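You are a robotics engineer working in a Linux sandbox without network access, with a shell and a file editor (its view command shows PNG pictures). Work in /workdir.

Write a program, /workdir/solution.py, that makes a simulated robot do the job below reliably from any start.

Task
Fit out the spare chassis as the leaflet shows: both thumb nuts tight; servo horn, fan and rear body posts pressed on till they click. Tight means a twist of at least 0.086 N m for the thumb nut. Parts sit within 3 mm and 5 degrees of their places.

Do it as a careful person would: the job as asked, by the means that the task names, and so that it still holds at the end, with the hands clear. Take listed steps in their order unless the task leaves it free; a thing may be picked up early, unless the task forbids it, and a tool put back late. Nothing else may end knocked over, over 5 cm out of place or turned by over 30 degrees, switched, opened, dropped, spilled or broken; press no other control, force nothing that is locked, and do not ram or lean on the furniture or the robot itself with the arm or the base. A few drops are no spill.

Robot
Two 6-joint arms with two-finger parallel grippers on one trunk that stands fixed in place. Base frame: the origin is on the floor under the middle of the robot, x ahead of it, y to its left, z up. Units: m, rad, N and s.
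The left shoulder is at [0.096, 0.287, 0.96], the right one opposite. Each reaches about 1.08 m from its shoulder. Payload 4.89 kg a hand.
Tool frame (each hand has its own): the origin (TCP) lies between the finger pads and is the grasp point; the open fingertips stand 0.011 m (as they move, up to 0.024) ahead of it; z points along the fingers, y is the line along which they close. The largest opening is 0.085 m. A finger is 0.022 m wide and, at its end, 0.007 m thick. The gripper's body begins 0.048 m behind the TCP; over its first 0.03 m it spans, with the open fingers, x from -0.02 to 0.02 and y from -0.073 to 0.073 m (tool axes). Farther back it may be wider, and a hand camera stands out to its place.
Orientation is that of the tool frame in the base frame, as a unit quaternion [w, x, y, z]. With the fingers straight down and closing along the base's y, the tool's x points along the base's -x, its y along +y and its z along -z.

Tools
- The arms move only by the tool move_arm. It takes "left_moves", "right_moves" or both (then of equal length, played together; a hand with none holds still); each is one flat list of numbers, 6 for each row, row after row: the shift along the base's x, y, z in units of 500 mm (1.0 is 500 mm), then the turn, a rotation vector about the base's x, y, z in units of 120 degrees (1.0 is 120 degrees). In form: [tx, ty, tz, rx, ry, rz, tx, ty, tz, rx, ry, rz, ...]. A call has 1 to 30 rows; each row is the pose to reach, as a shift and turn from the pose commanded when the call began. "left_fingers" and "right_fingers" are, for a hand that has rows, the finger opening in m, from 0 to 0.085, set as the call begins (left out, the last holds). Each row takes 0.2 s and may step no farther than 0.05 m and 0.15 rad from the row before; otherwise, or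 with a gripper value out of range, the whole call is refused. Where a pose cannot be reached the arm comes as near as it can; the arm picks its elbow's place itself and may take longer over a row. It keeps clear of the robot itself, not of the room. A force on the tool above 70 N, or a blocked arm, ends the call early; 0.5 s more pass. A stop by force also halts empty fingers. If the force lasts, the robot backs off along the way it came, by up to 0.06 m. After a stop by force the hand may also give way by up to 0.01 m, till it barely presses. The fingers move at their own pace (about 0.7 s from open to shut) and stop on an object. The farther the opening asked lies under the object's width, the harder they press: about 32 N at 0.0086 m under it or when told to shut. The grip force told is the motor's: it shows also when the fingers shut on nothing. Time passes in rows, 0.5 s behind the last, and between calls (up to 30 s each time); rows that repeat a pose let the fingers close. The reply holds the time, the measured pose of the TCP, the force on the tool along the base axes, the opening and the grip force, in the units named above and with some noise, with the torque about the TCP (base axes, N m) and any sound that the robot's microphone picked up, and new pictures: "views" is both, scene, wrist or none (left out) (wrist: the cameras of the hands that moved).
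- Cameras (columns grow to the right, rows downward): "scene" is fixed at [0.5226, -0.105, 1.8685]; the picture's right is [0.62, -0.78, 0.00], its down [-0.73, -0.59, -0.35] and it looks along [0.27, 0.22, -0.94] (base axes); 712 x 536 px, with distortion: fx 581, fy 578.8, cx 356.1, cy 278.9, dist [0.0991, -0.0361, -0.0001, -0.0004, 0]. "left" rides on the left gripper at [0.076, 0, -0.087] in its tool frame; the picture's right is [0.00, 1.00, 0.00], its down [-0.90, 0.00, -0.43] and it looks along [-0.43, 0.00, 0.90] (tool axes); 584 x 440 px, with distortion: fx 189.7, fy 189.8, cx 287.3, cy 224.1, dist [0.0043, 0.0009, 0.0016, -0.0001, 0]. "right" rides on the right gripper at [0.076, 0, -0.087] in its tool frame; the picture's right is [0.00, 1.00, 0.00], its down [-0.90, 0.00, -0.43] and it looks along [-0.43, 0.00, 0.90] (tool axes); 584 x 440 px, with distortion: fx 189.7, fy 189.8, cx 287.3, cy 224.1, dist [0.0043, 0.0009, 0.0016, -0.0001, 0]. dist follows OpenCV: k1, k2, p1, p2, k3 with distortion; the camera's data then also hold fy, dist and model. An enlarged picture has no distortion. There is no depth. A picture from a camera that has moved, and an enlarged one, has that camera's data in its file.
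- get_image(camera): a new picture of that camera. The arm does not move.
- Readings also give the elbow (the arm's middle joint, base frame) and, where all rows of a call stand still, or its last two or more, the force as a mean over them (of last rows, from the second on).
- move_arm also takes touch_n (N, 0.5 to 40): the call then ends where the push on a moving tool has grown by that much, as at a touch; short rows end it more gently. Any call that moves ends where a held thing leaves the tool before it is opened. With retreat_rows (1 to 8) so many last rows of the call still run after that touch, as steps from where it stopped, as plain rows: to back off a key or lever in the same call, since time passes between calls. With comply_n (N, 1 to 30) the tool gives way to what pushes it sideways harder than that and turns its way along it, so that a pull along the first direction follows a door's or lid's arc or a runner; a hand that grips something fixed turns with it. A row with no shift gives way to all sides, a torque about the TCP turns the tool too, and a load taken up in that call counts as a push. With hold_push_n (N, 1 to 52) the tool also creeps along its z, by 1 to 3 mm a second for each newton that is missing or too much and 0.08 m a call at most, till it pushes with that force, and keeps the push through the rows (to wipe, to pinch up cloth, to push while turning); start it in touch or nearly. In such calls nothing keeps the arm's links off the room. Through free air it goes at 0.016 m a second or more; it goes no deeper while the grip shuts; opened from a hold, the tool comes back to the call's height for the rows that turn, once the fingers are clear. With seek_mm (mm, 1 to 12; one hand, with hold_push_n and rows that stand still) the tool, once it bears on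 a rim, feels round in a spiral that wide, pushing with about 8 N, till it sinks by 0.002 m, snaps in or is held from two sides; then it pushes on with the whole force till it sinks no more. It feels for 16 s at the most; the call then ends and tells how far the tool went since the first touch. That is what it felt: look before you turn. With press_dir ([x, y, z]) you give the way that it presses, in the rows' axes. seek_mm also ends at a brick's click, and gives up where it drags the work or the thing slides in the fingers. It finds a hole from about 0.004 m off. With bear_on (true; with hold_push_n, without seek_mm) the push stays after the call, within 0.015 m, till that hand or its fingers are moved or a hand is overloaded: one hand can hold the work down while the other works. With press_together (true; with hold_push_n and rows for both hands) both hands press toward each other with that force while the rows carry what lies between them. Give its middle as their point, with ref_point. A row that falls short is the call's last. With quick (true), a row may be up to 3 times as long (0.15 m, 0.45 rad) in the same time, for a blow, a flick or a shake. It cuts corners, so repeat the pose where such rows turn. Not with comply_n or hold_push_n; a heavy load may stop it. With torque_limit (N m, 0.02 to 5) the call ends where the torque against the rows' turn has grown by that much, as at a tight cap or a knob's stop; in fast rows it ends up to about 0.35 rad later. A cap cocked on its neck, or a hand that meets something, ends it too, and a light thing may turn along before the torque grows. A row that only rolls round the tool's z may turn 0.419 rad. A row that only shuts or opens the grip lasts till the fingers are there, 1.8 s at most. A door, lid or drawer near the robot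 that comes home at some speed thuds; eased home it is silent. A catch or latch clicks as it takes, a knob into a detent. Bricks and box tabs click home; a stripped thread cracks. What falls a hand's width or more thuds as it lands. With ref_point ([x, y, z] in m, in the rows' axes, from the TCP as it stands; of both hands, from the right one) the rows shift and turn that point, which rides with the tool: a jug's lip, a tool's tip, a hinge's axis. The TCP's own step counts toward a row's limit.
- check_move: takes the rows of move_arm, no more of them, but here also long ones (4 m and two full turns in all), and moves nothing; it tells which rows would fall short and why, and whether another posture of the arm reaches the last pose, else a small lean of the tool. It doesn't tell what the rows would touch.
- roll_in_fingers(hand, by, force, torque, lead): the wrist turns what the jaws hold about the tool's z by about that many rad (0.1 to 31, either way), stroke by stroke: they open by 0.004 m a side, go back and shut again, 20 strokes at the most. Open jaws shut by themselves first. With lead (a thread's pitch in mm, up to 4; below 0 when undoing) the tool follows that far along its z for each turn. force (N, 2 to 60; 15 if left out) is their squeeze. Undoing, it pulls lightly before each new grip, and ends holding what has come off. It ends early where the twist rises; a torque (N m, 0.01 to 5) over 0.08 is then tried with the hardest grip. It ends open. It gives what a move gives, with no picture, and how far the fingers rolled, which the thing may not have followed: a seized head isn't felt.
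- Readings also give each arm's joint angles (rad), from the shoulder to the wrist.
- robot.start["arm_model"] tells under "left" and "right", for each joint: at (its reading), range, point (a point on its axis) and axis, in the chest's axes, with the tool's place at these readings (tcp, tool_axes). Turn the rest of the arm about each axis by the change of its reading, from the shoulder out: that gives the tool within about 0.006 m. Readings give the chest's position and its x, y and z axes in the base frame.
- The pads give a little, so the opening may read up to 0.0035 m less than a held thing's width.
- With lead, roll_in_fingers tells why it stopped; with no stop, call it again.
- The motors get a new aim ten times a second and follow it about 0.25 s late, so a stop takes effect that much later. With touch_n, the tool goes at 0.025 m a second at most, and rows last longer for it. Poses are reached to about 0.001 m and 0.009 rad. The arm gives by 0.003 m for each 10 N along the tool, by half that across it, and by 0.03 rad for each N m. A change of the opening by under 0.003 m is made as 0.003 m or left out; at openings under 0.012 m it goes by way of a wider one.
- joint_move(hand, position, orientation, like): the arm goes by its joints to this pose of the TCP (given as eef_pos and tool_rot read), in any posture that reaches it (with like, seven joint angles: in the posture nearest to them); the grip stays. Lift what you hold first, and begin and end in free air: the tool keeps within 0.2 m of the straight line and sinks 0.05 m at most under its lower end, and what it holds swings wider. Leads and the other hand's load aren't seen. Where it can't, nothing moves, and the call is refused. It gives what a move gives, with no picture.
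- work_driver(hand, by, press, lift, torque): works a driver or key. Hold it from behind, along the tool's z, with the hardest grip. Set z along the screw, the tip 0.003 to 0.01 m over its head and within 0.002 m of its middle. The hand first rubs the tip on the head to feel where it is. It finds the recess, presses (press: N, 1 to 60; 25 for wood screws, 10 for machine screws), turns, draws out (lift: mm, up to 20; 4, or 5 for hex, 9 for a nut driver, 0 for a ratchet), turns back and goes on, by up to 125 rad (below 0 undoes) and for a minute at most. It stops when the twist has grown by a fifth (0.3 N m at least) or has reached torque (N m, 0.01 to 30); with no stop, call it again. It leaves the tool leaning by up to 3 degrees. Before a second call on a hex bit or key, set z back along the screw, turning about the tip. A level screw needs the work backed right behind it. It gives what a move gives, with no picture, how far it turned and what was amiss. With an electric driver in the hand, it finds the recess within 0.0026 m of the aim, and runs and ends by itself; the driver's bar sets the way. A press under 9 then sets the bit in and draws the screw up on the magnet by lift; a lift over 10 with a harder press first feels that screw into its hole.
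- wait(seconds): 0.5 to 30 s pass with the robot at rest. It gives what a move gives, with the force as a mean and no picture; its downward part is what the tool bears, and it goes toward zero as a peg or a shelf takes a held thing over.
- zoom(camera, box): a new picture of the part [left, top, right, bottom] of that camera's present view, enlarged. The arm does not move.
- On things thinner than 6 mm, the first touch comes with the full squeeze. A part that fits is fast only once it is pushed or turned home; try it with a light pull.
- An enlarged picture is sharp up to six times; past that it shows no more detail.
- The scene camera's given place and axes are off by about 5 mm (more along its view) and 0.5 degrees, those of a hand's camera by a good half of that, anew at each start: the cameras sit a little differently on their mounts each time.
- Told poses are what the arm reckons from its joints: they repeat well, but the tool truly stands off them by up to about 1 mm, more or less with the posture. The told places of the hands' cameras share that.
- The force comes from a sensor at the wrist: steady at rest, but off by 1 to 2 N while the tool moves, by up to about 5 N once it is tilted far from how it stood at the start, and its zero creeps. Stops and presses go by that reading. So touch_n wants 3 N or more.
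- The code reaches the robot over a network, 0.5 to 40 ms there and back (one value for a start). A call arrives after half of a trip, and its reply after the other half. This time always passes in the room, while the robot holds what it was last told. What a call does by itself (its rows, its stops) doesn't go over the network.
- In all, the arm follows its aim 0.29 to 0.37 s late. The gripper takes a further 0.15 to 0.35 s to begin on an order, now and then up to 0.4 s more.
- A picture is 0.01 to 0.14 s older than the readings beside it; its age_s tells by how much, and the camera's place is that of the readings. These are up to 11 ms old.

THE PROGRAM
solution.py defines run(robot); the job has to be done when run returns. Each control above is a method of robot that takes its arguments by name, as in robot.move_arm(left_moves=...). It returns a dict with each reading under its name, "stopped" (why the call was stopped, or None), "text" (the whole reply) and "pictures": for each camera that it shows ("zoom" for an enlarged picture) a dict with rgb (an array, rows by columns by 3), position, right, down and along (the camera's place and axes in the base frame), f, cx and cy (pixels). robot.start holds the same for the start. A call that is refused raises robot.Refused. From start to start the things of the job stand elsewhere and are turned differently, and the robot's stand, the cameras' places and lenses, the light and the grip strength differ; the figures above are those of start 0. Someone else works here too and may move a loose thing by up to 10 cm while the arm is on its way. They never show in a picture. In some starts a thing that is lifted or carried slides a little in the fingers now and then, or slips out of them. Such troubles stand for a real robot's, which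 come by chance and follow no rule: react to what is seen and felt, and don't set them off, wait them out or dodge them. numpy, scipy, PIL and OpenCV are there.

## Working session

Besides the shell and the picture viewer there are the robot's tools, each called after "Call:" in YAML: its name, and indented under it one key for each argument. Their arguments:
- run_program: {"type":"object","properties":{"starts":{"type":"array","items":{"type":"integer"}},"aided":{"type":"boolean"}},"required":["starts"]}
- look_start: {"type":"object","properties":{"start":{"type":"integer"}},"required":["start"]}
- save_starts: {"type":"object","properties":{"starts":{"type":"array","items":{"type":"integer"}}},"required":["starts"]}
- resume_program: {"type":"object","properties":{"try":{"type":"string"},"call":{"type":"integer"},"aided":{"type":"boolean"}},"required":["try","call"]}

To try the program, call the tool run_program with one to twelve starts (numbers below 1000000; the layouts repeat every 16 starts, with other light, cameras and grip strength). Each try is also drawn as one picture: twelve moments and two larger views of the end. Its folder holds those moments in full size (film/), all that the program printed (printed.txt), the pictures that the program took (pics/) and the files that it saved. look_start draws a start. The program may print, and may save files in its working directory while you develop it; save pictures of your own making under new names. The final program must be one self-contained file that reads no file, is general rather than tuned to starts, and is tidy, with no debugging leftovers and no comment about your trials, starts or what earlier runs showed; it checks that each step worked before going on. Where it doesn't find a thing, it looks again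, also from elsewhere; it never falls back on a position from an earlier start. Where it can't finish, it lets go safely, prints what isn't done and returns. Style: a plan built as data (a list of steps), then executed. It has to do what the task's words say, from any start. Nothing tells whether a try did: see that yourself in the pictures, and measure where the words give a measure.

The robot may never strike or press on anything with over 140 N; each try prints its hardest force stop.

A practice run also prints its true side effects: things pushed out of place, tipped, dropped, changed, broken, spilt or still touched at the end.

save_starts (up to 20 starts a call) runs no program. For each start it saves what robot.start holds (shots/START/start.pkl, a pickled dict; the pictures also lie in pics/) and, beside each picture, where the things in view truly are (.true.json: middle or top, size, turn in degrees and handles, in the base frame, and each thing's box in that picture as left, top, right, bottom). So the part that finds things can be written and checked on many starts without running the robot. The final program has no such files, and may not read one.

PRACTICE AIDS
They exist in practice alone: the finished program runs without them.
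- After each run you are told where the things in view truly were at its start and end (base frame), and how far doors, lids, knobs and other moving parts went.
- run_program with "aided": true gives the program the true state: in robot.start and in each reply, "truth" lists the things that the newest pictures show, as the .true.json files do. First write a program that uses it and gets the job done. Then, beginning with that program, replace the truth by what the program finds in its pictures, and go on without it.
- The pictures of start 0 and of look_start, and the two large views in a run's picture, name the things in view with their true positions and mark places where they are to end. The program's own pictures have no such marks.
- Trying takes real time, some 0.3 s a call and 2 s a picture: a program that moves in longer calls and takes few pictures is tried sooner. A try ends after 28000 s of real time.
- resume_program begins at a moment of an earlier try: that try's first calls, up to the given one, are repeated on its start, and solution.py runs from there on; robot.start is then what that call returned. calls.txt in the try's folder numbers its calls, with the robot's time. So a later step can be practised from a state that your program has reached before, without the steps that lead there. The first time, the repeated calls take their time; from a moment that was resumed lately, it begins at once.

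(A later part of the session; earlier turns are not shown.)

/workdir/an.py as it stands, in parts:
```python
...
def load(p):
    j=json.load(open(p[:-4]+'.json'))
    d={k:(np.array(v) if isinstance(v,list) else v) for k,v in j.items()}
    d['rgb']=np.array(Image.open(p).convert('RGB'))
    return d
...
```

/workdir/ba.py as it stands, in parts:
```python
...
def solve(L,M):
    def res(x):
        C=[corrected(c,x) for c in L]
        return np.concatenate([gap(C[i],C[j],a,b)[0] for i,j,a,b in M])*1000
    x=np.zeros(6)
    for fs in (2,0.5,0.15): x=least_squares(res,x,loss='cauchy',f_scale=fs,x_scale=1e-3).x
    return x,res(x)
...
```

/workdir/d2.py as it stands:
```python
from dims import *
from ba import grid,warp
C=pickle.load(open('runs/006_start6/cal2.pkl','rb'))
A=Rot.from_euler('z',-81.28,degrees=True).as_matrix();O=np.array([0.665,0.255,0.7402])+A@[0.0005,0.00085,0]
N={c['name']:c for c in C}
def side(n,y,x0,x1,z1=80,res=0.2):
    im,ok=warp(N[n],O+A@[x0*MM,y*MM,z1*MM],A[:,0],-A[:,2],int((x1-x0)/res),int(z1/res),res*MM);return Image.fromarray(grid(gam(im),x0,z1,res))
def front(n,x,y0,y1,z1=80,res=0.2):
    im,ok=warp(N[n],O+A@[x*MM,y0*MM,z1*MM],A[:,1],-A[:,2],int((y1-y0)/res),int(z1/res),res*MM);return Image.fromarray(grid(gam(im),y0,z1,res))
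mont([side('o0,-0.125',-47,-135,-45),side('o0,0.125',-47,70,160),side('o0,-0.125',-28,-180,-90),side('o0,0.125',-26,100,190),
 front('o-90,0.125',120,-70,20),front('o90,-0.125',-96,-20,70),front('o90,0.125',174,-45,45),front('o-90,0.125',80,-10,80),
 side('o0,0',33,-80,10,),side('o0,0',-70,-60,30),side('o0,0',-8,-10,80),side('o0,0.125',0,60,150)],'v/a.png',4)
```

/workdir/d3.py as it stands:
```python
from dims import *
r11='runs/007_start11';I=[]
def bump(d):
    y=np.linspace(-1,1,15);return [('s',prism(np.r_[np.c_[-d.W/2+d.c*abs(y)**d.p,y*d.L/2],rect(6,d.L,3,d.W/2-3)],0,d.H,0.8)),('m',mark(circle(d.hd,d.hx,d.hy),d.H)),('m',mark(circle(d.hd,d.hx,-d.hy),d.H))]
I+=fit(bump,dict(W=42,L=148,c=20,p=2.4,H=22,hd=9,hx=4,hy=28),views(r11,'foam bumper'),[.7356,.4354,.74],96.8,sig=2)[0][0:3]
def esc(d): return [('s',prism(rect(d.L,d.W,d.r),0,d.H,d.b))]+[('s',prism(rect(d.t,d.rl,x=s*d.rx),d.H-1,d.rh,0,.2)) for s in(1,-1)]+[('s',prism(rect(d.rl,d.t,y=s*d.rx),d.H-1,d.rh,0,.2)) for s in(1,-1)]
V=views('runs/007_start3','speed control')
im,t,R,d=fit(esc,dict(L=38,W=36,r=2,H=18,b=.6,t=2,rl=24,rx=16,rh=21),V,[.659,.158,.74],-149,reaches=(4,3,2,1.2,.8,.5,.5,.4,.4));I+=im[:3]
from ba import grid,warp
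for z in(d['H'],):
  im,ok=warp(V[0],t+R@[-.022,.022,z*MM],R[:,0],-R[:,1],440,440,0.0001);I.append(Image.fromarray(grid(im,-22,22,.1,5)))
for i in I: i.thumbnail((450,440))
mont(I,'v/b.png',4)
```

View /workdir/v/a.png

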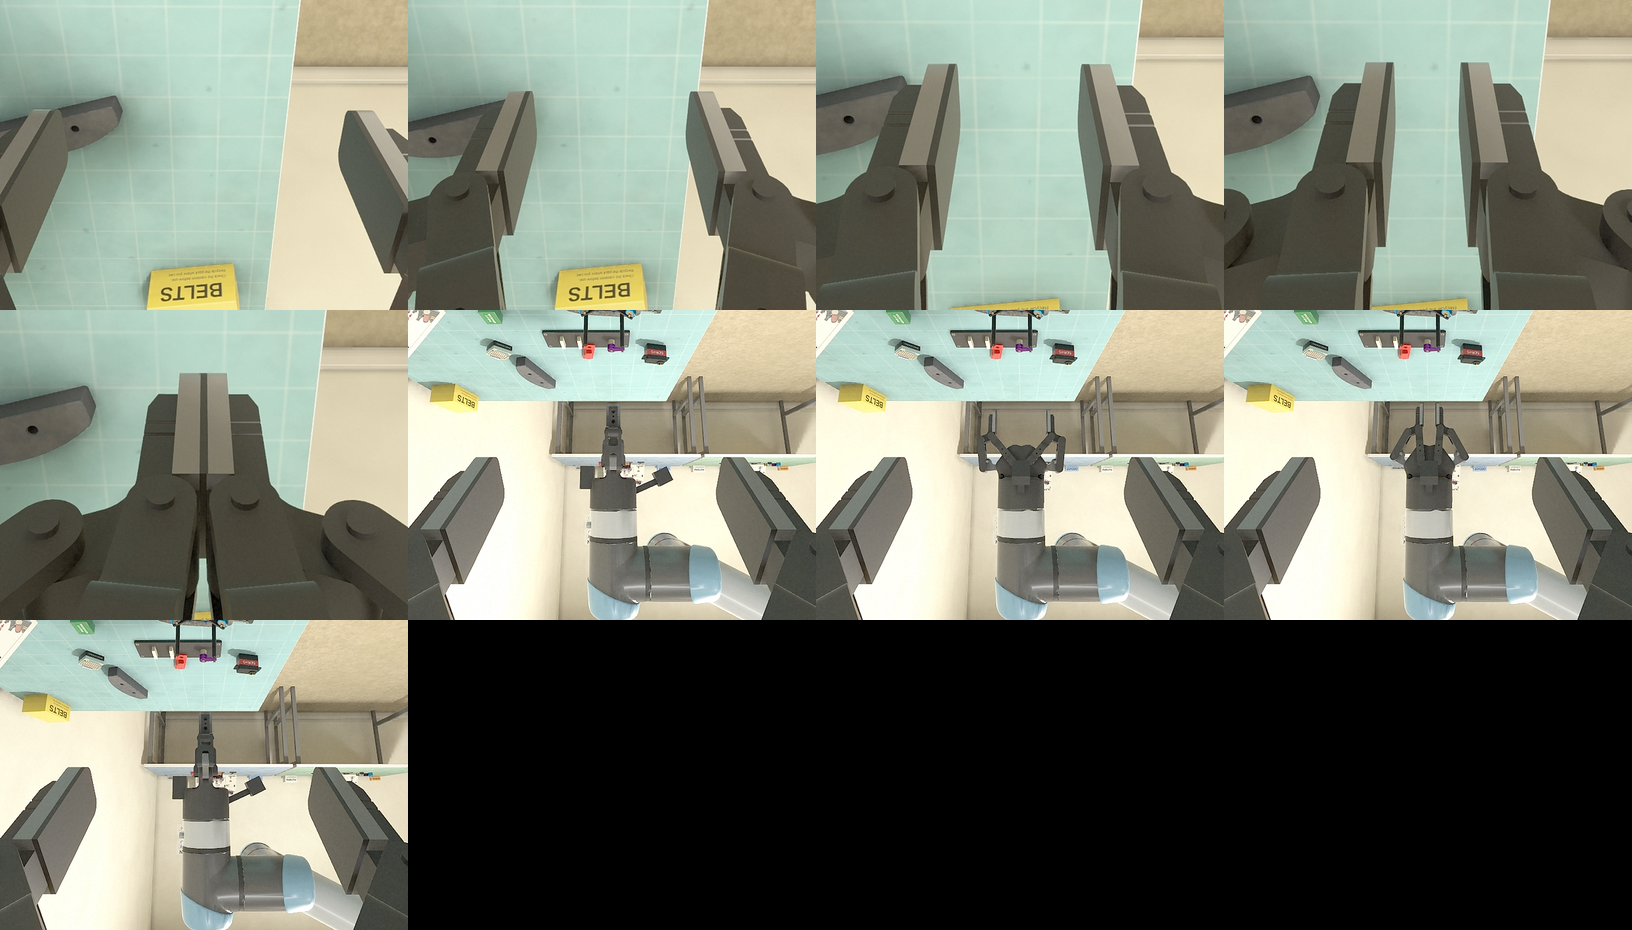

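View /workdir/v/b.png

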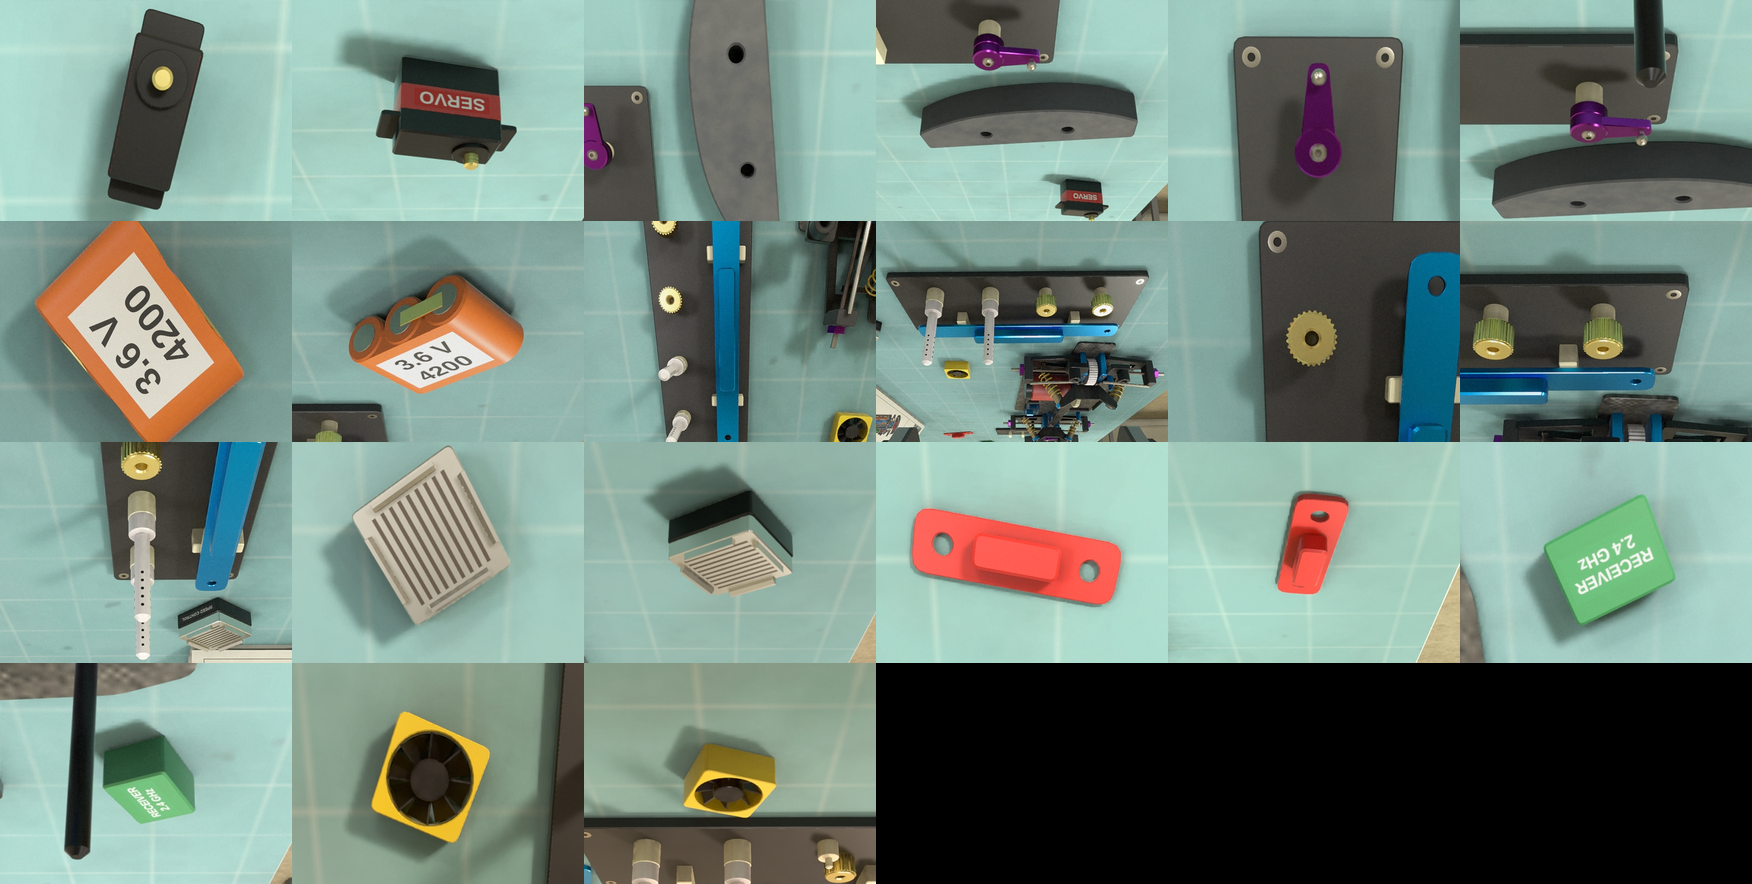

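```bash
mkdir -p /workdir/src && cd /workdir && cat > src/10_geo.py <<'E'
"""Fits out the spare chassis as its leaflet shows.

Things are found by matching solid models to the pictures of the hand cameras. Each step of
PLAN picks one part, carries it to its place on the chassis, seats it and checks the result.
Models are written in millimetres; everything else is in metres, radians and newtons.
"""
from dataclasses import dataclass, field
from functools import cached_property, lru_cache

import cv2
import numpy as np
from scipy.spatial import ConvexHull
from scipy.spatial.transform import Rotation

MM = 0.001
DEG = np.pi / 180
UP = np.array([0.0, 0.0, 1.0])
TABLE = 0.74


class Trouble(Exception):
    """Something did not go as intended; the step is looked at again."""


# ---------------------------------------------------------------------------- poses and solids

def make_pose(position=(0, 0, 0), rotation=np.eye(3)):
    pose = np.eye(4)
    pose[:3, :3], pose[:3, 3] = rotation, position
    return pose


def turn(vector):
    return Rotation.from_rotvec(vector).as_matrix()


def turn_vector(rotation):
    return Rotation.from_matrix(rotation[..., :3, :3]).as_rotvec()


def spin(angle):
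    return turn(UP * angle)


def apply(pose, points):
    return points @ pose[:3, :3].T + pose[:3, 3]


def inverse(pose):
    return make_pose(-pose[:3, :3].T @ pose[:3, 3], pose[:3, :3].T)


def shifted(pose, shift):
    return make_pose(pose[:3, 3] + shift, pose[:3, :3])


def raised(pose, height):
    return shifted(pose, UP * height)


def unit(vectors):
    return vectors / np.maximum(np.linalg.norm(vectors, axis=-1, keepdims=True), 1e-12)


def swing(start, end):
    """The smallest rotation that takes one unit vector to another."""
    axis = np.cross(start, end)
    axis = unit(axis) if axis.any() else unit(np.cross(start, [0.6, 0.8, 0.01]))
    return turn(axis * np.arccos(np.clip(np.dot(start, end), -1, 1)))


def tilt_of(pose):
    return np.arccos(np.clip(pose[2, 2], -1, 1))


def difference(first, second):
    """Distance and angle between two poses."""
    return (np.linalg.norm(first[:3, 3] - second[:3, 3]),
            np.linalg.norm(turn_vector(first[:3, :3] @ second[:3, :3].T)))


def circle(diameter, x=0, y=0, corners=24):
    angles = np.arange(corners) * 2 * np.pi / corners
    return np.c_[x + diameter / 2 * np.cos(angles), y + diameter / 2 * np.sin(angles)]


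def rect(length, width, radius=0.01, x=0, y=0):
    arcs = []
    for quarter, (sx, sy) in enumerate(((1, 1), (-1, 1), (-1, -1), (1, -1))):
        angles = (90 * quarter + np.array([0, 30, 60, 90])) * DEG
        arcs.append(np.c_[x + sx * (length / 2 - radius) + radius * np.cos(angles),
                          y + sy * (width / 2 - radius) + radius * np.sin(angles)])
    return np.concatenate(arcs)


def mirrored(half):
    return np.r_[half, np.multiply(half, [1, -1])]


def flat(outline, z):
    return np.c_[outline, np.full(len(outline), z)]


def prism(outline, bottom, top, bevel=0.0):
    outline = np.asarray(outline, float)
    if not bevel:
        return np.r_[flat(outline, bottom), flat(outline, top)]
    middle, half = (outline.max(0) + outline.min(0)) / 2, np.ptp(outline, axis=0) / 2
    inset = middle + (outline - middle) * (1 - bevel / half)
    return np.r_[flat(inset, bottom), flat(outline, bottom + bevel),
                 flat(outline, top - bevel), flat(inset, top)]


def along_y(corners):
    """A prism whose outline is in x and z."""
    return corners[:, [0, 2, 1]]


def along_x(corners):
    """A prism whose outline is in y and z."""
    return corners[:, [2, 0, 1]]


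def rod(start, end, diameter):
    span = np.subtract(end, start)
    upright = prism(circle(diameter, corners=12), 0, np.linalg.norm(span))
    return upright @ swing(UP, unit(span)).T + start


class Solid:
    """A convex piece of a model; one without thickness is a mark on an upward face.

    Only the outlines of exact pieces are matched to edges in pictures.
    """

    def __init__(self, colour, corners_mm, exact=True):
        self.colour, self.exact = colour, exact
        self.corners = np.asarray(corners_mm, float) * MM
        self.is_mark = np.ptp(self.corners[:, 2]) == 0

    @cached_property
    def planes(self):
        planes = ConvexHull(self.corners).equations
        return planes[np.unique(planes.round(6), axis=0, return_index=True)[1]]

    def contains(self, points, margin=0.0):
        return (points @ self.planes[:, :3].T + self.planes[:, 3] < margin).all(1)

    def hides(self, points, eye, margin):
        """Which points have this solid between them and the eye."""
        near = points @ self.planes[:, :3].T + self.planes[:, 3] - margin
        far = self.planes[:, :3] @ eye + self.planes[:, 3] - margin
        crossing = near / np.where(near == far, 1, near - far)
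        enters = np.where((near > 0) & (far <= 0), crossing, 0).max(1)
        leaves = np.where((near <= 0) & (far > 0), crossing, 1).min(1)
        return (enters < leaves) & ~((near > 0) & (far > 0)).any(1)

    def surface(self, spacing):
        """Points all over the surface, about this far apart."""
        points = []
        for a, b, c in self.corners[ConvexHull(self.corners).simplices]:
            count = int(max(map(np.linalg.norm, (b - a, c - a, c - b))) / spacing * 2) + 2
            u, v = np.mgrid[0:1:count * 1j, 0:1:count * 1j].reshape(2, -1, 1)
            points.append((a + u * (b - a) + v * (c - a))[(u + v)[:, 0] < 1.001])
        points = np.concatenate([self.corners] + points)
        return points[np.unique((points / spacing).round(), axis=0, return_index=True)[1]]


def rough(colour, corners_mm):
    return Solid(colour, corners_mm, exact=False)

E
cat > src/40_arm.py <<'E'

# ---------------------------------------------------------------------------- the arms

DOWN = np.diag([-1.0, 1.0, -1.0])
CAMERA = make_pose((0.076, 0, -0.087), np.array([[0, 1, 0], [-0.9029, 0, -0.4298], [-0.4298, 0, 0.9029]]).T)
UPPER_ARM, FOREARM, SIDE_OFFSET, WRIST_LINK, TOOL_LENGTH = 0.425, 0.392, 0.134, 0.1, 0.242
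MAX_STRETCH, MAX_ROLL = 0.806, 168 * DEG
WIDE_OPEN = 0.085


def tool_turn(yaw, lean=0.0):
    """Fingers down, camera looking towards this yaw; a positive lean lifts the camera's side."""
    return spin(yaw) @ turn([0, lean, 0]) @ DOWN


class Arm:
    """One arm with its hand and camera."""

    def __init__(self, robot, name, readings):
        self.robot, self.name, self.readings = robot, name, readings
        self.side = 1 if name == "left" else -1
        chest = make_pose(readings["chest position"], np.array(readings["chest axes"]).T)
        self.base = apply(chest, np.array(readings["arm_model"][name]["point"][0]))
        self.aim = self.pose
        self.opening = self.width
        self.lens = readings["pictures"][name]
        self.mount_error = np.eye(4)
        self.load = None

    @property
    def pose(self):
        w, x, y, z = self.readings[self.name + "_tool_rot"]
        return make_pose(self.readings[self.name + "_eef_pos"], Rotation.from_quat([x, y, z, w]).as_matrix())

    @property
    def width(self):
        return self.readings[self.name + "_gripper_width"]

    @property
    def force(self):
        return np.array(self.readings[self.name + "_wrist_force"])

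    def posture(self, poses):
        """Stretch of the two long links, wrist roll, and points along wrist and forearm."""
        along = poses[..., :3, 2]
        wrist = poses[..., :3, 3] - TOOL_LENGTH * along - self.base
        radius = np.maximum(np.hypot(wrist[..., 0], wrist[..., 1]), SIDE_OFFSET)
        heading = np.arctan2(wrist[..., 1], wrist[..., 0]) + self.side * np.arcsin(SIDE_OFFSET / radius)
        outward = np.stack([np.cos(heading), np.sin(heading), 0 * heading], -1)
        across = np.cross(UP, outward)
        link = unit(np.cross(along, across))
        bend = wrist - WRIST_LINK * link
        roll = np.arctan2((link * poses[..., :3, 1]).sum(-1), -(link * poses[..., :3, 0]).sum(-1))
        end = bend + self.side * SIDE_OFFSET * across
        joints = np.stack([wrist, bend, (bend + end) / 2, end, 0.92 * end + 0.012 * UP, 0.84 * end + 0.024 * UP], -2)
        return np.linalg.norm(end, axis=-1), roll, joints + self.base

    def reaches(self, poses):
        stretch, roll, _ = self.posture(poses)
        return (stretch < MAX_STRETCH) & (stretch > 0.3) & (abs(roll) < MAX_ROLL)

    def call(self, control, **arguments):
        self.readings.update(stopped=None, sound=None)
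        self.readings.update(getattr(self.robot, control)(**arguments))
        return self.readings["stopped"]

    def path(self, start, end, stride):
        """Poses from start to end, turning the way round that the wrist allows."""
        leans = [swing(-UP, pose[:3, 2]) for pose in (start, end)]
        yaws = [turn_vector(lean.T @ pose[:3, :3] @ DOWN)[2] for lean, pose in zip(leans, (start, end))]
        first, last = map(turn_vector, leans)
        shift, short = end[:3, 3] - start[:3, 3], (yaws[1] - yaws[0] + np.pi) % (2 * np.pi) - np.pi
        for yaw in (short, short - np.copysign(2 * np.pi, short)):
            angle = np.hypot(yaw, np.linalg.norm(last - first))
            count = int(max(np.linalg.norm(shift) / stride, angle / 0.125)) + 1
            poses = np.array([make_pose(start[:3, 3] + share * shift,
                                        turn(first + share * (last - first)) @ spin(yaws[0] + share * yaw) @ DOWN)
                              for share in np.linspace(0, 1, count + 1)])
            if abs(np.diff(self.posture(poses)[1])).max() < np.pi:
                break
        return list(poses[1:])

    def move(self, *goals, stride=0.045, opening=None, **options):
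        """Goes through the goals in turn; tells why it was stopped, if it was."""
        poses = []
        for goal in goals:
            poses += self.path(poses[-1] if poses else self.aim, goal, stride)
        if opening is not None:
            self.opening = options[self.name + "_fingers"] = float(np.clip(opening, 0, WIDE_OPEN))
        while poses:
            turns = np.array([turn_vector(pose[:3, :3] @ self.aim[:3, :3].T) for pose in poses[:30]])
            count = max(1, np.cumprod(np.linalg.norm(turns, axis=1) < 2.8).sum())
            shifts = np.array(poses[:count])[:, :3, 3] - self.aim[:3, 3]
            rows = np.c_[shifts / 0.5, turns[:count] / (120 * DEG)]
            stopped = self.call("move_arm", **{self.name + "_moves": rows.ravel().tolist()}, **options)
            self.aim, poses = poses[count - 1], poses[count:]
            if stopped or "hold_push_n" in options or np.greater(difference(self.aim, self.pose), (0.004, 0.04)).any():
                self.aim = self.pose
            if stopped:
                return stopped
        return None

    def travel(self, *goals, **options):
        """A move through free air, which has to arrive."""
        stopped = self.move(*goals, **options)
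        if not stopped and difference(self.pose, goals[-1])[0] > 0.004:
            stopped = self.move(goals[-1])
        if stopped or difference(self.pose, goals[-1])[0] > 0.004:
            raise Trouble(f"the {self.name} arm did not arrive ({stopped})")

    def set_fingers(self, opening):
        self.move(self.aim, self.aim, self.aim, self.aim, opening=opening)

    def look(self, points, most=6.0):
        """An enlarged picture that takes in these points."""
        height, width = self.lens["rgb"].shape[:2]
        seen = apply(inverse(self.pose @ CAMERA @ self.mount_error), points)
        pixels = self.lens["f"] * seen[:, :2] / np.maximum(seen[:, 2:], 0.02) + [self.lens["cx"], self.lens["cy"]]
        size = np.array([width, height])
        pixels = np.clip(pixels, 0, size)
        box = size * min(1.0, max((np.ptp(pixels, axis=0) / size).max(), 1 / most))
        corner = np.clip((pixels.min(0) + pixels.max(0) - box) / 2, 0, size - box)
        self.call("zoom", camera=self.name, box=[int(value) for value in np.r_[corner, corner + box]])
        return View(self.readings["pictures"]["zoom"], self)

E
cat d1.py d2.py d3.py | grep -v '^from\|^mont' | cut -c1-260
```

```text
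r11='runs/007_start11';I=[]
def servo(d): return [('s',prism(rect(d.L,d.W,d.r),0,d.H,d.b)),('s',prism(rect(d.TL,d.TW,2),d.t0,d.t1,0.4)),('s',prism(circle(d.bd,d.sx),d.H-1,d.bh,0,0.4)),('s',prism(circle(d.sd,d.sx),d.H,d.sh,0,d.sb))]
I+=fit(servo,dict(L=40,W=20,r=1.5,H=34,b=.7,TL=54,TW=18,t0=26,t1=28.5,bd=15,sx=-10,bh=35.5,sd=6,sh=41,sb=.8),views(r11,'steering servo'),[.676,.591,.74],-14)[0][1:3]
def horn(d): return [('s',prism(circle(d.D),0,d.H,d.b)),('s',prism(np.r_[circle(d.w0,0,0),circle(d.w1,0,-d.l)],d.a0,d.a1,0.4)),('s',prism(circle(d.bd,0,-d.by),d.a1+1.5,d.bh,1.2,1.4)),('m',mark(circle(d.sd),d.H)),('s',prism(circle(d.pd),-d.ph,1))]
I+=fit(horn,dict(D=15,H=10.5,b=.6,w0=11,w1=6.5,l=21.5,a0=6,a1=10,bd=4.8,by=20,bh=16,sd=5.5,pd=11,ph=10),views(r11,'servo horn'),[.7535,.36,.756],-90)[0][1:3]
def bump(d):
    y=np.linspace(-1,1,15);return [('s',prism(np.r_[np.c_[-d.W/2+d.c*abs(y)**d.p,y*d.L/2],rect(6,d.L,3,d.W/2-3)],0,d.H,d.b)),('m',mark(circle(d.hd,d.hx,d.hy),d.H)),('m',mark(circle(d.hd,d.hx,-d.hy),d.H))]
I+=fit(bump,dict(W=42,L=148,c=20,p=2.2,H=22,b=.8,hd=9,hx=4,hy=24),views(r11,'foam bumper'),[.736,.435,.74],97,sig=2)[0][1:3]
def pack(d): return [('s',alongy(prism(np.r_[circle(d.D,d.c,d.D/2),circle(d.D,-d.c,d.D/2)],-d.W/2,d.W/2,d.b))),('m',mark(rect(d.lw,d.lh),d.D))]
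I+=fit(pack,dict(D=23,c=23,W=44,b=.8,lw=44,lh=30),views(r11,'saddle pack'),[.687,-.278,.74],-140)[0][1:3]
def strap(d): return [('s',prism(rect(d.L,d.W,d.r),0,d.T,d.b)),('s',prism(rect(d.rl,d.rw,2),1,d.H,0,d.rb)),('m',mark(circle(d.hd,d.hx),d.T)),('m',mark(circle(d.hd,-d.hx),d.T))]
I+=fit(strap,dict(L=180,W=18,r=5,T=3,b=.4,rl=70,rw=10,H=12,rb=1,hd=5.5,hx=81.5),views(r11,'battery strap'),[.82,-.131,.756],0)[0][1:3]
def nut(d): return [('s',prism(circle(d.D),0,d.H,d.b)),('m',mark(circle(d.hd),d.H)),('s',prism(circle(d.pd),-d.ph,1))]
I+=fit(nut,dict(D=16,H=11,b=.5,hd=5,pd=10,ph=9),views(r11,'thumb nut'),[.754,-.17,.754],0)[0][1:3]
def post(d): return [('s',prism(circle(d.D),1,d.H,0,d.b)),('s',prism(circle(d.cd),0,d.ch,.3)),('s',prism(circle(d.pd),-d.ph,0.1))]
I+=fit(post,dict(D=7,H=54,b=1.5,cd=12,ch=8,pd=13,ph=10),views(r11,'body post'),[.842,-.17,.756],0,sig=2)[0][0:2]
def esc(d): return [('s',prism(rect(d.L,d.W,d.r),0,d.H,d.b))]+[('s',prism(rect(d.t,d.rl,x=s*d.rx),d.H-1,d.rh,0,.2)) for s in(1,-1)]+[('s',prism(rect(d.rl,d.t,y=s*d.rx),d.H-1,d.rh,0,.2)) for s in(1,-1)]+[('m',mark(rect(d.fl,d.fw,y=d.fp*(k-4)),d.H)) for k in ran
I+=fit(esc,dict(L=38,W=36,r=2,H=18,b=.6,t=2,rl=24,rx=16,rh=21,fl=28,fw=1.2,fp=2.9),views('runs/007_start3','speed control'),[.659,.158,.74],-149,reaches=(2,1.2,.8,.5,.5,.4,.4))[0][0:2]
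def plate(d): return [('s',prism(rect(d.L,d.W,d.r),0,d.T,d.b)),('s',prism(rect(d.rl,d.rw,2),1,d.H,0,d.rb)),('m',mark(circle(d.hd,d.hx),d.T)),('m',mark(circle(d.hd,-d.hx),d.T))]
I+=fit(plate,dict(L=78,W=22,r=5,T=3,b=.4,rl=30,rw=12,H=12,rb=1,hd=8,hx=26),views('runs/007_start14','bumper plate'),[.655,.168,.74],80)[0][1:3]
def box(d): return [('s',prism(rect(d.L,d.W,d.r),0,d.H,d.b))]
I+=fit(box,dict(L=34,W=26,r=2,H=17,b=.8),views('runs/007_start10','radio receiver'),[.657,.369,.74],-65)[0][1:3]
def fan(d): return [('s',prism(rect(d.L,d.L,d.r),0,d.H,d.b)),('m',mark(circle(d.hd),d.H))]
I+=fit(fan,dict(L=29,r=2,H=12,b=.4,hd=27),views('runs/007_start12','cooling fan'),[.846,-.277,.74],158)[0][1:3]
for i in I: i.thumbnail((400,330))
C=pickle.load(open('runs/006_start6/cal2.pkl','rb'))
A=Rot.from_euler('z',-81.28,degrees=True).as_matrix();O=np.array([0.665,0.255,0.7402])+A@[0.0005,0.00085,0]
N={c['name']:c for c in C}
def side(n,y,x0,x1,z1=80,res=0.2):
    im,ok=warp(N[n],O+A@[x0*MM,y*MM,z1*MM],A[:,0],-A[:,2],int((x1-x0)/res),int(z1/res),res*MM);return Image.fromarray(grid(gam(im),x0,z1,res))
def front(n,x,y0,y1,z1=80,res=0.2):
    im,ok=warp(N[n],O+A@[x*MM,y0*MM,z1*MM],A[:,1],-A[:,2],int((y1-y0)/res),int(z1/res),res*MM);return Image.fromarray(grid(gam(im),y0,z1,res))
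 front('o-90,0.125',120,-70,20),front('o90,-0.125',-96,-20,70),front('o90,0.125',174,-45,45),front('o-90,0.125',80,-10,80),
 side('o0,0',33,-80,10,),side('o0,0',-70,-60,30),side('o0,0',-8,-10,80),side('o0,0.125',0,60,150)],'v/a.png',4)
r11='runs/007_start11';I=[]
def bump(d):
    y=np.linspace(-1,1,15);return [('s',prism(np.r_[np.c_[-d.W/2+d.c*abs(y)**d.p,y*d.L/2],rect(6,d.L,3,d.W/2-3)],0,d.H,0.8)),('m',mark(circle(d.hd,d.hx,d.hy),d.H)),('m',mark(circle(d.hd,d.hx,-d.hy),d.H))]
I+=fit(bump,dict(W=42,L=148,c=20,p=2.4,H=22,hd=9,hx=4,hy=28),views(r11,'foam bumper'),[.7356,.4354,.74],96.8,sig=2)[0][0:3]
def esc(d): return [('s',prism(rect(d.L,d.W,d.r),0,d.H,d.b))]+[('s',prism(rect(d.t,d.rl,x=s*d.rx),d.H-1,d.rh,0,.2)) for s in(1,-1)]+[('s',prism(rect(d.rl,d.t,y=s*d.rx),d.H-1,d.rh,0,.2)) for s in(1,-1)]
V=views('runs/007_start3','speed control')
im,t,R,d=fit(esc,dict(L=38,W=36,r=2,H=18,b=.6,t=2,rl=24,rx=16,rh=21),V,[.659,.158,.74],-149,reaches=(4,3,2,1.2,.8,.5,.5,.4,.4));I+=im[:3]
for z in(d['H'],):
  im,ok=warp(V[0],t+R@[-.022,.022,z*MM],R[:,0],-R[:,1],440,440,0.0001);I.append(Image.fromarray(grid(im,-22,22,.1,5)))
for i in I: i.thumbnail((450,440))
```

```bash
cd /workdir && python3 - <<'E'
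import pickle,numpy as np
np.set_printoptions(precision=4,suppress=True,linewidth=200)
o=[]
for s in range(16):
    S=pickle.load(open(f'shots/{s}/start.pkl','rb'))
    for h in('left','right'):
        m=S['arm_model'][h];R=np.array(m['tool_axes']).T;p=np.array(m['tcp'])+[0,0,.96];c=S['pictures'][h]
        o.append(np.r_[R.T@(c['position']-p)*1000,R.T@c['along'],R.T@c['right'],R.T@(c['position']-np.array(S[h+'_eef_pos']))*1000,m['point'][0],S['chest position']])
print(np.mean(o,0));print(np.std(o,0))
E
cat > src/20_models.py <<'E'

# ---------------------------------------------------------------------------- models
# A part's origin is under its middle. The chassis has x to the rear and y to the motor's side.

BOTH = (1, -1)


def servo_model():
    body = rect(40, 20, 1.4)
    return [Solid("black", prism(body, 0, 33.8, 0.8)), rough("red", prism(body, 12, 23)),
            rough("black", prism(body, 23, 33.4)), Solid("black", prism(rect(53.8, 17.9, 2), 25, 27.3, 0.4)),
            Solid("black", prism(circle(14.6, -10), 33, 36, 0.4)), Solid("gold", prism(circle(5.9, -10), 35, 41, 0.7))]


def horn_model():
    return [Solid("purple", prism(circle(15), 0, 11, 0.6)),
            Solid("purple", prism(np.r_[circle(11.4), circle(6.6, 0, -21.7)], 6, 10, 0.4)),
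            rough("steel", prism(circle(5.6), 10.5, 12, 0.6)), rough("steel", prism(circle(4.6, 0, -21), 11, 15.8, 1.3))]


def control_model():
    body = rect(38, 36, 2)
    ridges = [rect(2.4, 21.5, x=16.2 * s) for s in BOTH] + [rect(21.5, 2.4, y=16.2 * s) for s in BOTH]
    return ([Solid("black", prism(body, 0, 18, 0.6)), rough("mirror", prism(body, 11, 18)),
             rough("steel", flat(rect(37, 35, 2), 18))] + [Solid("steel", prism(ridge, 17, 21)) for ridge in ridges])


def receiver_model():
    return [Solid("green", prism(rect(34, 26, 1.8), 0, 17, 0.75))]


def fan_model():
    return [Solid("yellow", prism(rect(29.5, 29.5, 2.7), 0, 11.7, 0.4)), Solid("black", flat(circle(26.7), 11.7))]


def pack_model():
    cells = np.r_[circle(23.2, 23.1, 11.6), circle(23.2, -23.1, 11.6)]
    return [Solid("orange", along_y(prism(cells, -22.1, 22.1, 1.3))), Solid("white", flat(rect(44.7, 30.6), 23.2))]


def ribbed_model(colour, outline, thickness, rib, hole, hole_x):
    return ([Solid(colour, prism(outline, 0, thickness, 0.4))]
            + [Solid("any", flat(circle(hole, hole_x * s), thickness)) for s in BOTH]
            + [Solid(colour, prism(rib, 1.2, 12, 0.9))])


def nut_model():
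    return [Solid("gold", prism(circle(16), 0, 10.2, 0.5)), Solid("any", flat(circle(4.3), 10.2))]


def bumper_model():
    y = np.linspace(-74, 74, 15)
    outline = np.r_[np.c_[-21 + 20.4 * abs(y / 74) ** 2.41, y], rect(6, 148, 3, 18)]
    return [Solid("foam", prism(outline, 0, 22, 0.8))] + [Solid("black", flat(circle(7.5, 5, 28 * s), 22)) for s in BOTH]


def post_model():
    return [rough("any", prism(circle(6), -10, 0.1)), Solid("white", prism(circle(12.8), 0, 9.6, 0.3)),
            Solid("white", prism(circle(7.3), 1, 53.2, 1.4))]


def pocket_model(colour, x, y, length, width, end_wall, side_wall, height):
    walls = ([rect(1.8, end_wall, x=x + s * (length / 2 + 0.9), y=y) for s in BOTH]
             + [rect(side_wall, 1.8, x=x, y=y + s * (width / 2 + 0.9)) for s in BOTH])
    return [Solid(colour, prism(wall, 3, height, 0.3)) for wall in walls]


def axle_model(x, shock_x, shock_z, tower_x, tower_z):
    solids = []
    for s in BOTH:
        foot, head = np.array([shock_x, 57 * s, shock_z - 43]), np.array([shock_x, 30 * s, shock_z])
        tower = [(0, 30), (18 * s, 30), (34 * s, tower_z), (28 * s, tower_z), (0, tower_z - 11)]
        solids += [rough("any", prism([(x - 18, 15 * s), (x + 18, 15 * s), (x + 8, 72 * s), (x - 8, 72 * s)], 6, 11)),
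                   rough("any", rod((x, 12 * s, 21), (x, 70 * s, 21), 3.5)),
                   Solid("steel", rod((x, 70 * s, 21), (x, 94 * s, 21), 4)),
                   Solid("purple", along_y(prism(circle(13.3, x, 21, 6), *sorted((79.2 * s, 83.6 * s))))),
                   Solid("black", prism(rect(14, 9.7, 2, x, 74 * s), 5.7, 36.5, 1)),
                   Solid("blue", prism(rect(34.8, 7.4, 1, x, 11.6 * s), 3, 33, 1)),
                   Solid("steel", rod((x, 14.8 * s, 34), (x, 72 * s, 38), 3)),
                   rough("any", rod(foot, head, 14)),
                   rough("black", along_x(prism(tower, tower_x - 1.5, tower_x + 1.5)))]
    return solids + [Solid("white", along_y(prism(circle(32.6, x, 21), -5, 5)))]


def chassis_model():
    nose = mirrored([(-198.2, 33.8), (-191.3, 56.2), (-188.3, 60), (-163, 60), (-160, 57.5), (-150.8, 28)])
    deck = mirrored([(-105.6, 27), (-94.8, 71), (-90.8, 74), (96.6, 74), (100.6, 71), (109.4, 27)])
    solids = [rough("black", prism(rect(320, 46), 1, 4)), Solid("carbon", prism(nose, 1, 4, 0.3)),
              Solid("carbon", prism(deck, 1, 4, 0.3)), Solid("carbon", prism(rect(40, 44.4, 3, 146.2), 1, 4, 0.3))]
    solids += pocket_model("blue", -66, 45, 41.6, 21.6, 11, 31, 15.8)
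    solids += pocket_model("black", -15, 45, 35.6, 27.6, 18, 25, 8)
    solids += pocket_model("black", 33, 45, 39.6, 37.6, 28, 30, 8)
    for s in BOTH:
        solids += pocket_model("black", 36.2 * s, -46.5, 70.6, 46.5, 38, 60, 8)
        solids += [Solid("blue", prism(circle(7, 81 * s, -46.5), 3, 27.8, 0.4)),
                   Solid("steel", prism(circle(4, 81 * s, -46.5), 20, 39, 0.7))]
    solids += [Solid("black", prism(rect(173.6, 13.8, 2, -30.8), 27, 29.6, 0.3)),
               Solid("black", along_y(prism(circle(29.4, 80, 24, 32), 63, 72, 0.5))),
               Solid("red", along_y(prism(circle(35.3, 80, 24, 32), 14, 64, 0.5))),
               Solid("blue", prism(rect(39.7, 4.8, 1, 80, 11.4), 3, 42, 1)),
               rough("cream", along_y(prism(circle(42, 80, 30, 32), 2, 8.7)))]
    solids += axle_model(-129, -112, 52, -119, 60) + axle_model(129, 105, 59, 112, 66)
    for s in BOTH:
        solids += [Solid("black", prism(rect(17.7, 21.6, 2, 156.1, 22.9 * s), 26.8, 33.2, 0.5)),
                   Solid("black", prism(circle(12.9, 158.4, 27.1 * s), 28, 44.5, 0.4)),
                   Solid("black", prism(circle(5.5, -174, 28 * s), 3, 72, 1.5))]
    return solids


def fingertip(width):
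    """How far the fingertips stand ahead of the TCP at this opening."""
    gap = width / MM
    return (np.sqrt(57.15 ** 2 - (gap / 2 - 5) ** 2) - 32.7 + 0.59 * (gap / 85) ** 2) * MM


PAD = np.array([(-10.93, -37.5), (10.93, -37.5)] + [(s * (5.93 + 5 * np.cos(angle)), 5 * np.sin(angle) - 5)
                                                   for s in BOTH for angle in np.linspace(0, 90, 5) * DEG])


def finger_model(width):
    tip, gap = fingertip(width) / MM, width / MM / 2
    solids = []
    for s in BOTH:
        def link(outline, breadth):
            return rough("any", along_x(prism(np.multiply(outline, [s, 1]), -breadth / 2, breadth / 2)))

        at = np.array([gap, tip])
        solids += [Solid("any", along_y(prism(PAD + [0, tip], *sorted((s * gap, s * (gap + 6.5)))))),
                   link(at + [(3, -7), (10, -7), (13.5, -11), (14.5, -36), (3, -36)], 16),
                   link(at + [(1.5, -40), (15, -36), (31, -46), (31, -57), (1.5, -50)], 28),
                   link(np.r_[circle(12, gap + 7.5, tip - 44.5, 8), circle(12, 13.2, -77.5, 8)], 39),
                   link(np.r_[circle(12, gap + 25.5, tip - 51, 8), [(64 + gap / 4, tip - 66), (60, -92), (20, -92)]], 28)]
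    return solids


HAND_BODY = [rough("any", prism(rect(75, 76, 20), -100, -66)), rough("any", prism(circle(84), -200, -100)),
             rough("any", np.r_[prism(rect(36, 32, x=82), -116, -82), prism(rect(10, 16, x=38), -140, -124)])]

E
cat > src/30_view.py <<'E'

# ---------------------------------------------------------------------------- pictures and edge fits

class View:
    """A picture of a hand camera, with the camera's calibrated pose."""

    def __init__(self, picture, arm):
        axes, _, back = np.linalg.svd(np.c_[picture["right"], picture["down"], picture["along"]])
        told = make_pose(picture["position"], axes @ back)
        self.rgb, self.focal = picture["rgb"], picture["f"]
        self.centre = np.array([picture["cx"], picture["cy"]])
        self.size = np.array(self.rgb.shape[1::-1])
        self.frame, self.hand = told @ arm.mount_error, told @ inverse(CAMERA)
        self.width, self.white = arm.width, arm.white

    @property
    def eye(self):
        return self.frame[:3, 3]

    def depth(self, points):
        return (points - self.eye) @ self.frame[:3, 2]

    def project(self, points):
        seen = (points - self.eye) @ self.frame[:3, :3]
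        return self.focal * seen[..., :2] / np.maximum(seen[..., 2:], 0.01) + self.centre

    def on_plane(self, pixels, height):
        rays = np.c_[(pixels - self.centre) / self.focal, np.ones(len(pixels))] @ self.frame[:3, :3].T
        return self.eye + rays * (height - self.eye[2]) / np.minimum(rays[:, 2:], -0.05)

    def shows(self, pixels, border=0):
        return ((pixels >= border) & (pixels <= self.size - 1 - border)).all(-1)

    @cached_property
    def contrast(self):
        """The picture in a form that makes more of a change of colour than of a shadow."""
        level = np.log(cv2.GaussianBlur(self.rgb.astype(np.float32), (0, 0), 0.8) + 20)
        return level - 0.6 * level.mean(2, keepdims=True)

    def outline(self, model, pose, others, spacing):
        """Visible points on the outlines of a model, and the outlines' directions there."""
        eye = apply(inverse(pose), self.eye)
        points, tangents, owners = [], [], []
        for index, solid in enumerate(model):
            if not solid.exact or (solid.is_mark and eye[2] < solid.corners[0, 2] + 0.02):
                continue
            ring = solid.corners[cv2.convexHull(self.project(apply(pose, solid.corners)).astype(np.float32),
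                                                returnPoints=False)[:, 0]]
            sides = np.roll(ring, -1, 0) - ring
            ends = np.cumsum(np.linalg.norm(sides, axis=1))
            stations = np.arange(spacing / 2, ends[-1], spacing)
            side = np.searchsorted(ends, stations)
            points.append(ring[side] + sides[side] + unit(sides[side]) * (stations - ends[side])[:, None])
            tangents.append(unit(sides[side]))
            owners.append(np.full(len(side), index))
        points, tangents, owners = map(np.concatenate, (points, tangents, owners))
        placed = apply(pose, points)
        pixels = self.project(placed)
        visible = self.shows(pixels, 6)
        margins = np.array([-0.1 * MM if solid.is_mark else 0.2 * MM for solid in model])[owners]
        for solids, where in [(model, pose)] + others:
            back = inverse(where)
            for index, solid in enumerate(solids):
                if solid.is_mark or (solids is model and solid.colour != "any" and not solid.exact and len(model) < 20):
                    continue
                box = self.project(apply(where, solid.corners))
                near = visible & ((pixels > box.min(0) - 9) & (pixels < box.max(0) + 9)).all(1)
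                near &= (owners != index) | (solids is not model)
                if near.any():
                    margin = margins[near, None] if solids is model else 0.5 * MM
                    visible[near] = ~solid.hides(apply(back, placed[near]), apply(back, self.eye), margin)
        return points[visible], tangents[visible]

    def find_edges(self, points, tangents, reach):
        """For outline points: the direction across, and the offset and strength of the edge found."""
        normals = unit(np.cross(points - self.eye, tangents))
        half_pixel = np.median(self.depth(points)) / self.focal / 2
        offsets = np.arange(-int(reach / half_pixel) - 3, int(reach / half_pixel) + 4) * half_pixel
        profile = 0
        for slide in (-0.3 * MM, 0, 0.3 * MM):
            pixels = self.project((points + tangents * slide)[:, None] + normals[:, None] * offsets[:, None])
            profile += cv2.remap(self.contrast, pixels.astype(np.float32), None, cv2.INTER_LINEAR,
                                 borderMode=cv2.BORDER_REPLICATE) / 3
        slope = np.linalg.norm(profile[:, 4:] - profile[:, :-4], axis=2)
        before, middle, after = slope[:, :-2], slope[:, 1:-1], slope[:, 2:]
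        peak = (middle > before) & (middle >= after)
        offsets = offsets[3:-3] + peak * half_pixel / 2 * (before - after) / np.minimum(before - 2 * middle + after, -1e-6)
        best = np.arange(len(points)), (peak * middle * np.exp(-(1.06 * offsets / reach) ** 2)).argmax(1)
        return normals, offsets[best], (middle * peak)[best]


def fit_edges(sights, pose, slack, reach=2.5 * MM, prior=None, axes=np.eye(3), spacing=0.8 * MM):
    """Moves a pose until the model's outlines lie on edges.

    sights: (view, model, other placed models that may hide it). slack: how far the pose is
    expected to be from the prior, along and about the given axes (mm, degrees).
    Gives the pose and the share of the outline that met an edge.
    """
    prior = pose if prior is None else prior
    frame = np.kron(np.eye(2), axes.T) / (np.array(slack) * np.repeat([MM, DEG], 3))[:, None]
    stiffness = frame.T @ frame
    finest = max(0.5 * MM, 1.6 * min(view.depth(pose[:3, 3]) / view.focal for view, _, _ in sights))
    for round_, reach in enumerate(np.r_[np.geomspace(max(reach, finest), finest, 6), finest, finest]):
        if round_ in (0, 4):
            outlines = [(view, *view.outline(model, pose, others, spacing)) for view, model, others in sights]
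        found = [(points, *view.find_edges(points, tangents @ pose[:3, :3].T, reach))
                 for view, local, tangents in outlines if len(local) for points in [apply(pose, local)]]
        if not found:
            return pose, 0.0
        points, normals, offsets, strength = map(np.concatenate, zip(*found))
        jacobian = np.c_[normals, np.cross(points - pose[:3, 3], normals)]
        away = np.r_[pose[:3, 3] - prior[:3, 3], turn_vector(pose[:3, :3] @ prior[:3, :3].T)]
        trust, step = np.clip(strength / 0.12, 0, 1) ** 2, np.zeros(6)
        for _ in range(8):
            weights = trust / (1 + ((offsets - jacobian @ step) / (0.3 * reach)) ** 2) / reach ** 2
            step = np.linalg.solve(jacobian.T @ (jacobian * weights[:, None]) + stiffness,
                                   jacobian.T @ (weights * offsets) - stiffness @ away)
        pose = make_pose(pose[:3, 3] + step[:3], turn(step[3:]) @ pose[:3, :3])
    return pose, np.mean((abs(offsets - jacobian @ step) < 0.6 * finest) & (strength > 0.04))

E
cat > build.sh <<'E'
#!/bin/bash
# build.sh [extra dev files]
cd /workdir; cat src/*.py > core.py; cat core.py "$@" > solution.py; python3 -c "import ast;ast.parse(open('solution.py').read())"
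E
chmod +x build.sh
sed -i 's/        self.mount_error = np.eye(4)/        self.mount_error, self.white = np.eye(4), np.ones(3)/' src/40_arm.py
cat > ex.py <<'E'
import pickle
def run(robot):
    R=dict(robot.start);A={h:Arm(robot,h,R) for h in('left','right')};L=[]
    def keep(n,v): v.name=n;L.append(v.__dict__)
    def survey(a,y):
        a.travel(make_pose((0.816,y,1.073),DOWN),opening=0.085)
        keep('survey',a.look(np.array([(x,y+d,0.74) for x,dd in((0.57,.3),(1.1,.3)) for d in(-dd,dd)])));L[-1]['arm']=a.name
    def pads(a):
        for w in(0.06,0.025):
            a.set_fingers(w);r=a.robot.wait(seconds=.5);R.update(r)
            P=np.concatenate([s.corners for s in finger_model(a.width) if s.exact])
            keep('pads',a.look(apply(a.pose,np.r_[P+[.008,.008,.008],P-[.008,.008,0]])));L[-1]['arm']=a.name
    l,r=A['left'],A['right']
    survey(r,-0.22);pads(r)
    print(r.move(make_pose((0.55,-0.5,1.1),DOWN)),r.pose[:3,3],R['right_joint angles'],R['text'][:300])
    survey(l,0.15);survey(l,0.52);pads(l)
    print(l.move(make_pose((0.55,0.6,1.1),DOWN)),l.pose[:3,3],R['left_joint angles'])
    pickle.dump(L,open('log.pkl','wb'))
E
./build.sh ex.py
```

```text
[ 76.3534   0.0357 -86.4893  -0.4298  -0.0001   0.9029   0.0001   1.       0.0001  76.3472   0.0295 -86.4831   0.06     0.       0.      -0.      -0.       0.96  ]
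[0.4574 0.3739 0.3067 0.0009 0.0012 0.0004 0.0007 0.     0.0012 0.4179 0.3548 0.3177 0.     0.42   0.     0.0001 0.0001 0.0001]
```

```bash
cd /workdir && sed -i 's/make_pose((0.076, 0, -0.087)/make_pose((0.0763, 0, -0.0865)/' src/40_arm.py && sed -i 's/    pickle.dump(L/    z=robot.zoom(camera="left",box=[0,0,584,440]);print(list(z),z["text"],{k:v for k,v in z["pictures"]["zoom"].items() if k!="rgb"},z["pictures"]["zoom"]["rgb"].shape)\n    pickle.dump(L/' ex.py && ./build.sh ex.py
```

```text
(no output)
```

Call:
run_program:
  starts: [9]

```text
start 9: the program ran to its end; ended at 23 s after 21 calls; force stops 0; side effects: none; picture: runs/010_start9/film.png
truly, at the start (base frame, m): spare chassis middle [0.811, 0.178, 0.776], turned -92.0 degrees; saddle pack middle [0.82, -0.293, 0.751], turned -58.0 degrees; saddle pack middle [1.046, -0.15, 0.751], turned -47.0 degrees; battery strap middle [0.791, -0.04, 0.748], turned 167.0 degrees; steering servo middle [0.675, 0.503, 0.76], turned 62.0 degrees; radio receiver middle [0.968, 0.159, 0.748], turned -95.0 degrees; speed control middle [0.954, 0.261, 0.75], turned 154.0 degrees; foam bumper middle [0.971, 0.496, 0.751], turned -95.0 degrees; bumper plate middle [0.951, 0.368, 0.746], turned -108.0 degrees; thumb nut middle [0.754, -0.12, 0.76], turned -90.0 degrees; body post middle [0.842, -0.12, 0.779], turned -90.0 degrees; thumb nut middle [0.798, -0.12, 0.76], turned -90.0 degrees; body post middle [0.886, -0.12, 0.779], turned -90.0 degrees; servo horn middle [0.745, 0.41, 0.761], turned -90.0 degrees; cooling fan middle [0.961, 0.027, 0.746], turned 134.0 degrees
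truly, at the end (base frame, m): spare chassis middle [0.811, 0.178, 0.776], turned -92.0 degrees; saddle pack middle [0.82, -0.293, 0.751], turned -58.0 degrees; saddle pack middle [1.046, -0.15, 0.751], turned -47.0 degrees; battery strap middle [0.791, -0.04, 0.748], turned 167.0 degrees; steering servo middle [0.675, 0.503, 0.76], turned 62.0 degrees; radio receiver middle [0.968, 0.159, 0.748], turned -95.0 degrees; speed control middle [0.954, 0.261, 0.75], turned 154.0 degrees; foam bumper middle [0.971, 0.496, 0.751], turned -95.0 degrees; bumper plate middle [0.951, 0.368, 0.746], turned -108.0 degrees; thumb nut middle [0.754, -0.12, 0.76], turned -90.0 degrees; body post middle [0.842, -0.12, 0.779], turned -90.0 degrees; thumb nut middle [0.798, -0.12, 0.76], turned -90.0 degrees; body post middle [0.886, -0.12, 0.779], turned -90.0 degrees; servo horn middle [0.745, 0.41, 0.761], turned -90.0 degrees; cooling fan middle [0.961, 0.027, 0.746], turned 134.0 degrees
None [ 0.5496 -0.4997  1.1001] [-0.435, -0.028, 0.0, 1.709, 1.681, 1.571, -0.436] t: 10.4
left_eef_pos: [0.6696, 0.3448, 1.0424]
left_tool_rot: [0.0, 0.001, 1.0, 0.0]
left_wrist_force: [0.9, -0.1, -1.0]
left_moment: [0.03, 0.12, -0.01]
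left_gripper_width: 0.0851
left_grasp_force: 0.1
left_joint angles: [-0.098, 0.278, 0.0, 1.51, 1.787, 1.571, -0.099]
left_elbow: [0.1771, 0.4242, 
None [0.5494 0.6    1.1   ] [-0.614, 0.033, 0.0, 1.648, 1.681, 1.567, -0.614]
['stopped', 'text', '1.01 times; it has an f, cx and cy of its own', 'pictures'] 1.01 times; it has an f, cx and cy of its own {'position': array([0.4736, 0.6004, 1.1867]), 'right': array([ 0.    ,  1.    , -0.0036]), 'down': array([0.9016, 0.0015, 0.4327]), 'along': array([ 0.4327, -0.0032, -0.9016]), 'f': 192.4, 'cx': 287.2, 'cy': 226.6, 'age_s': 0.128} (443, 584, 3)
```

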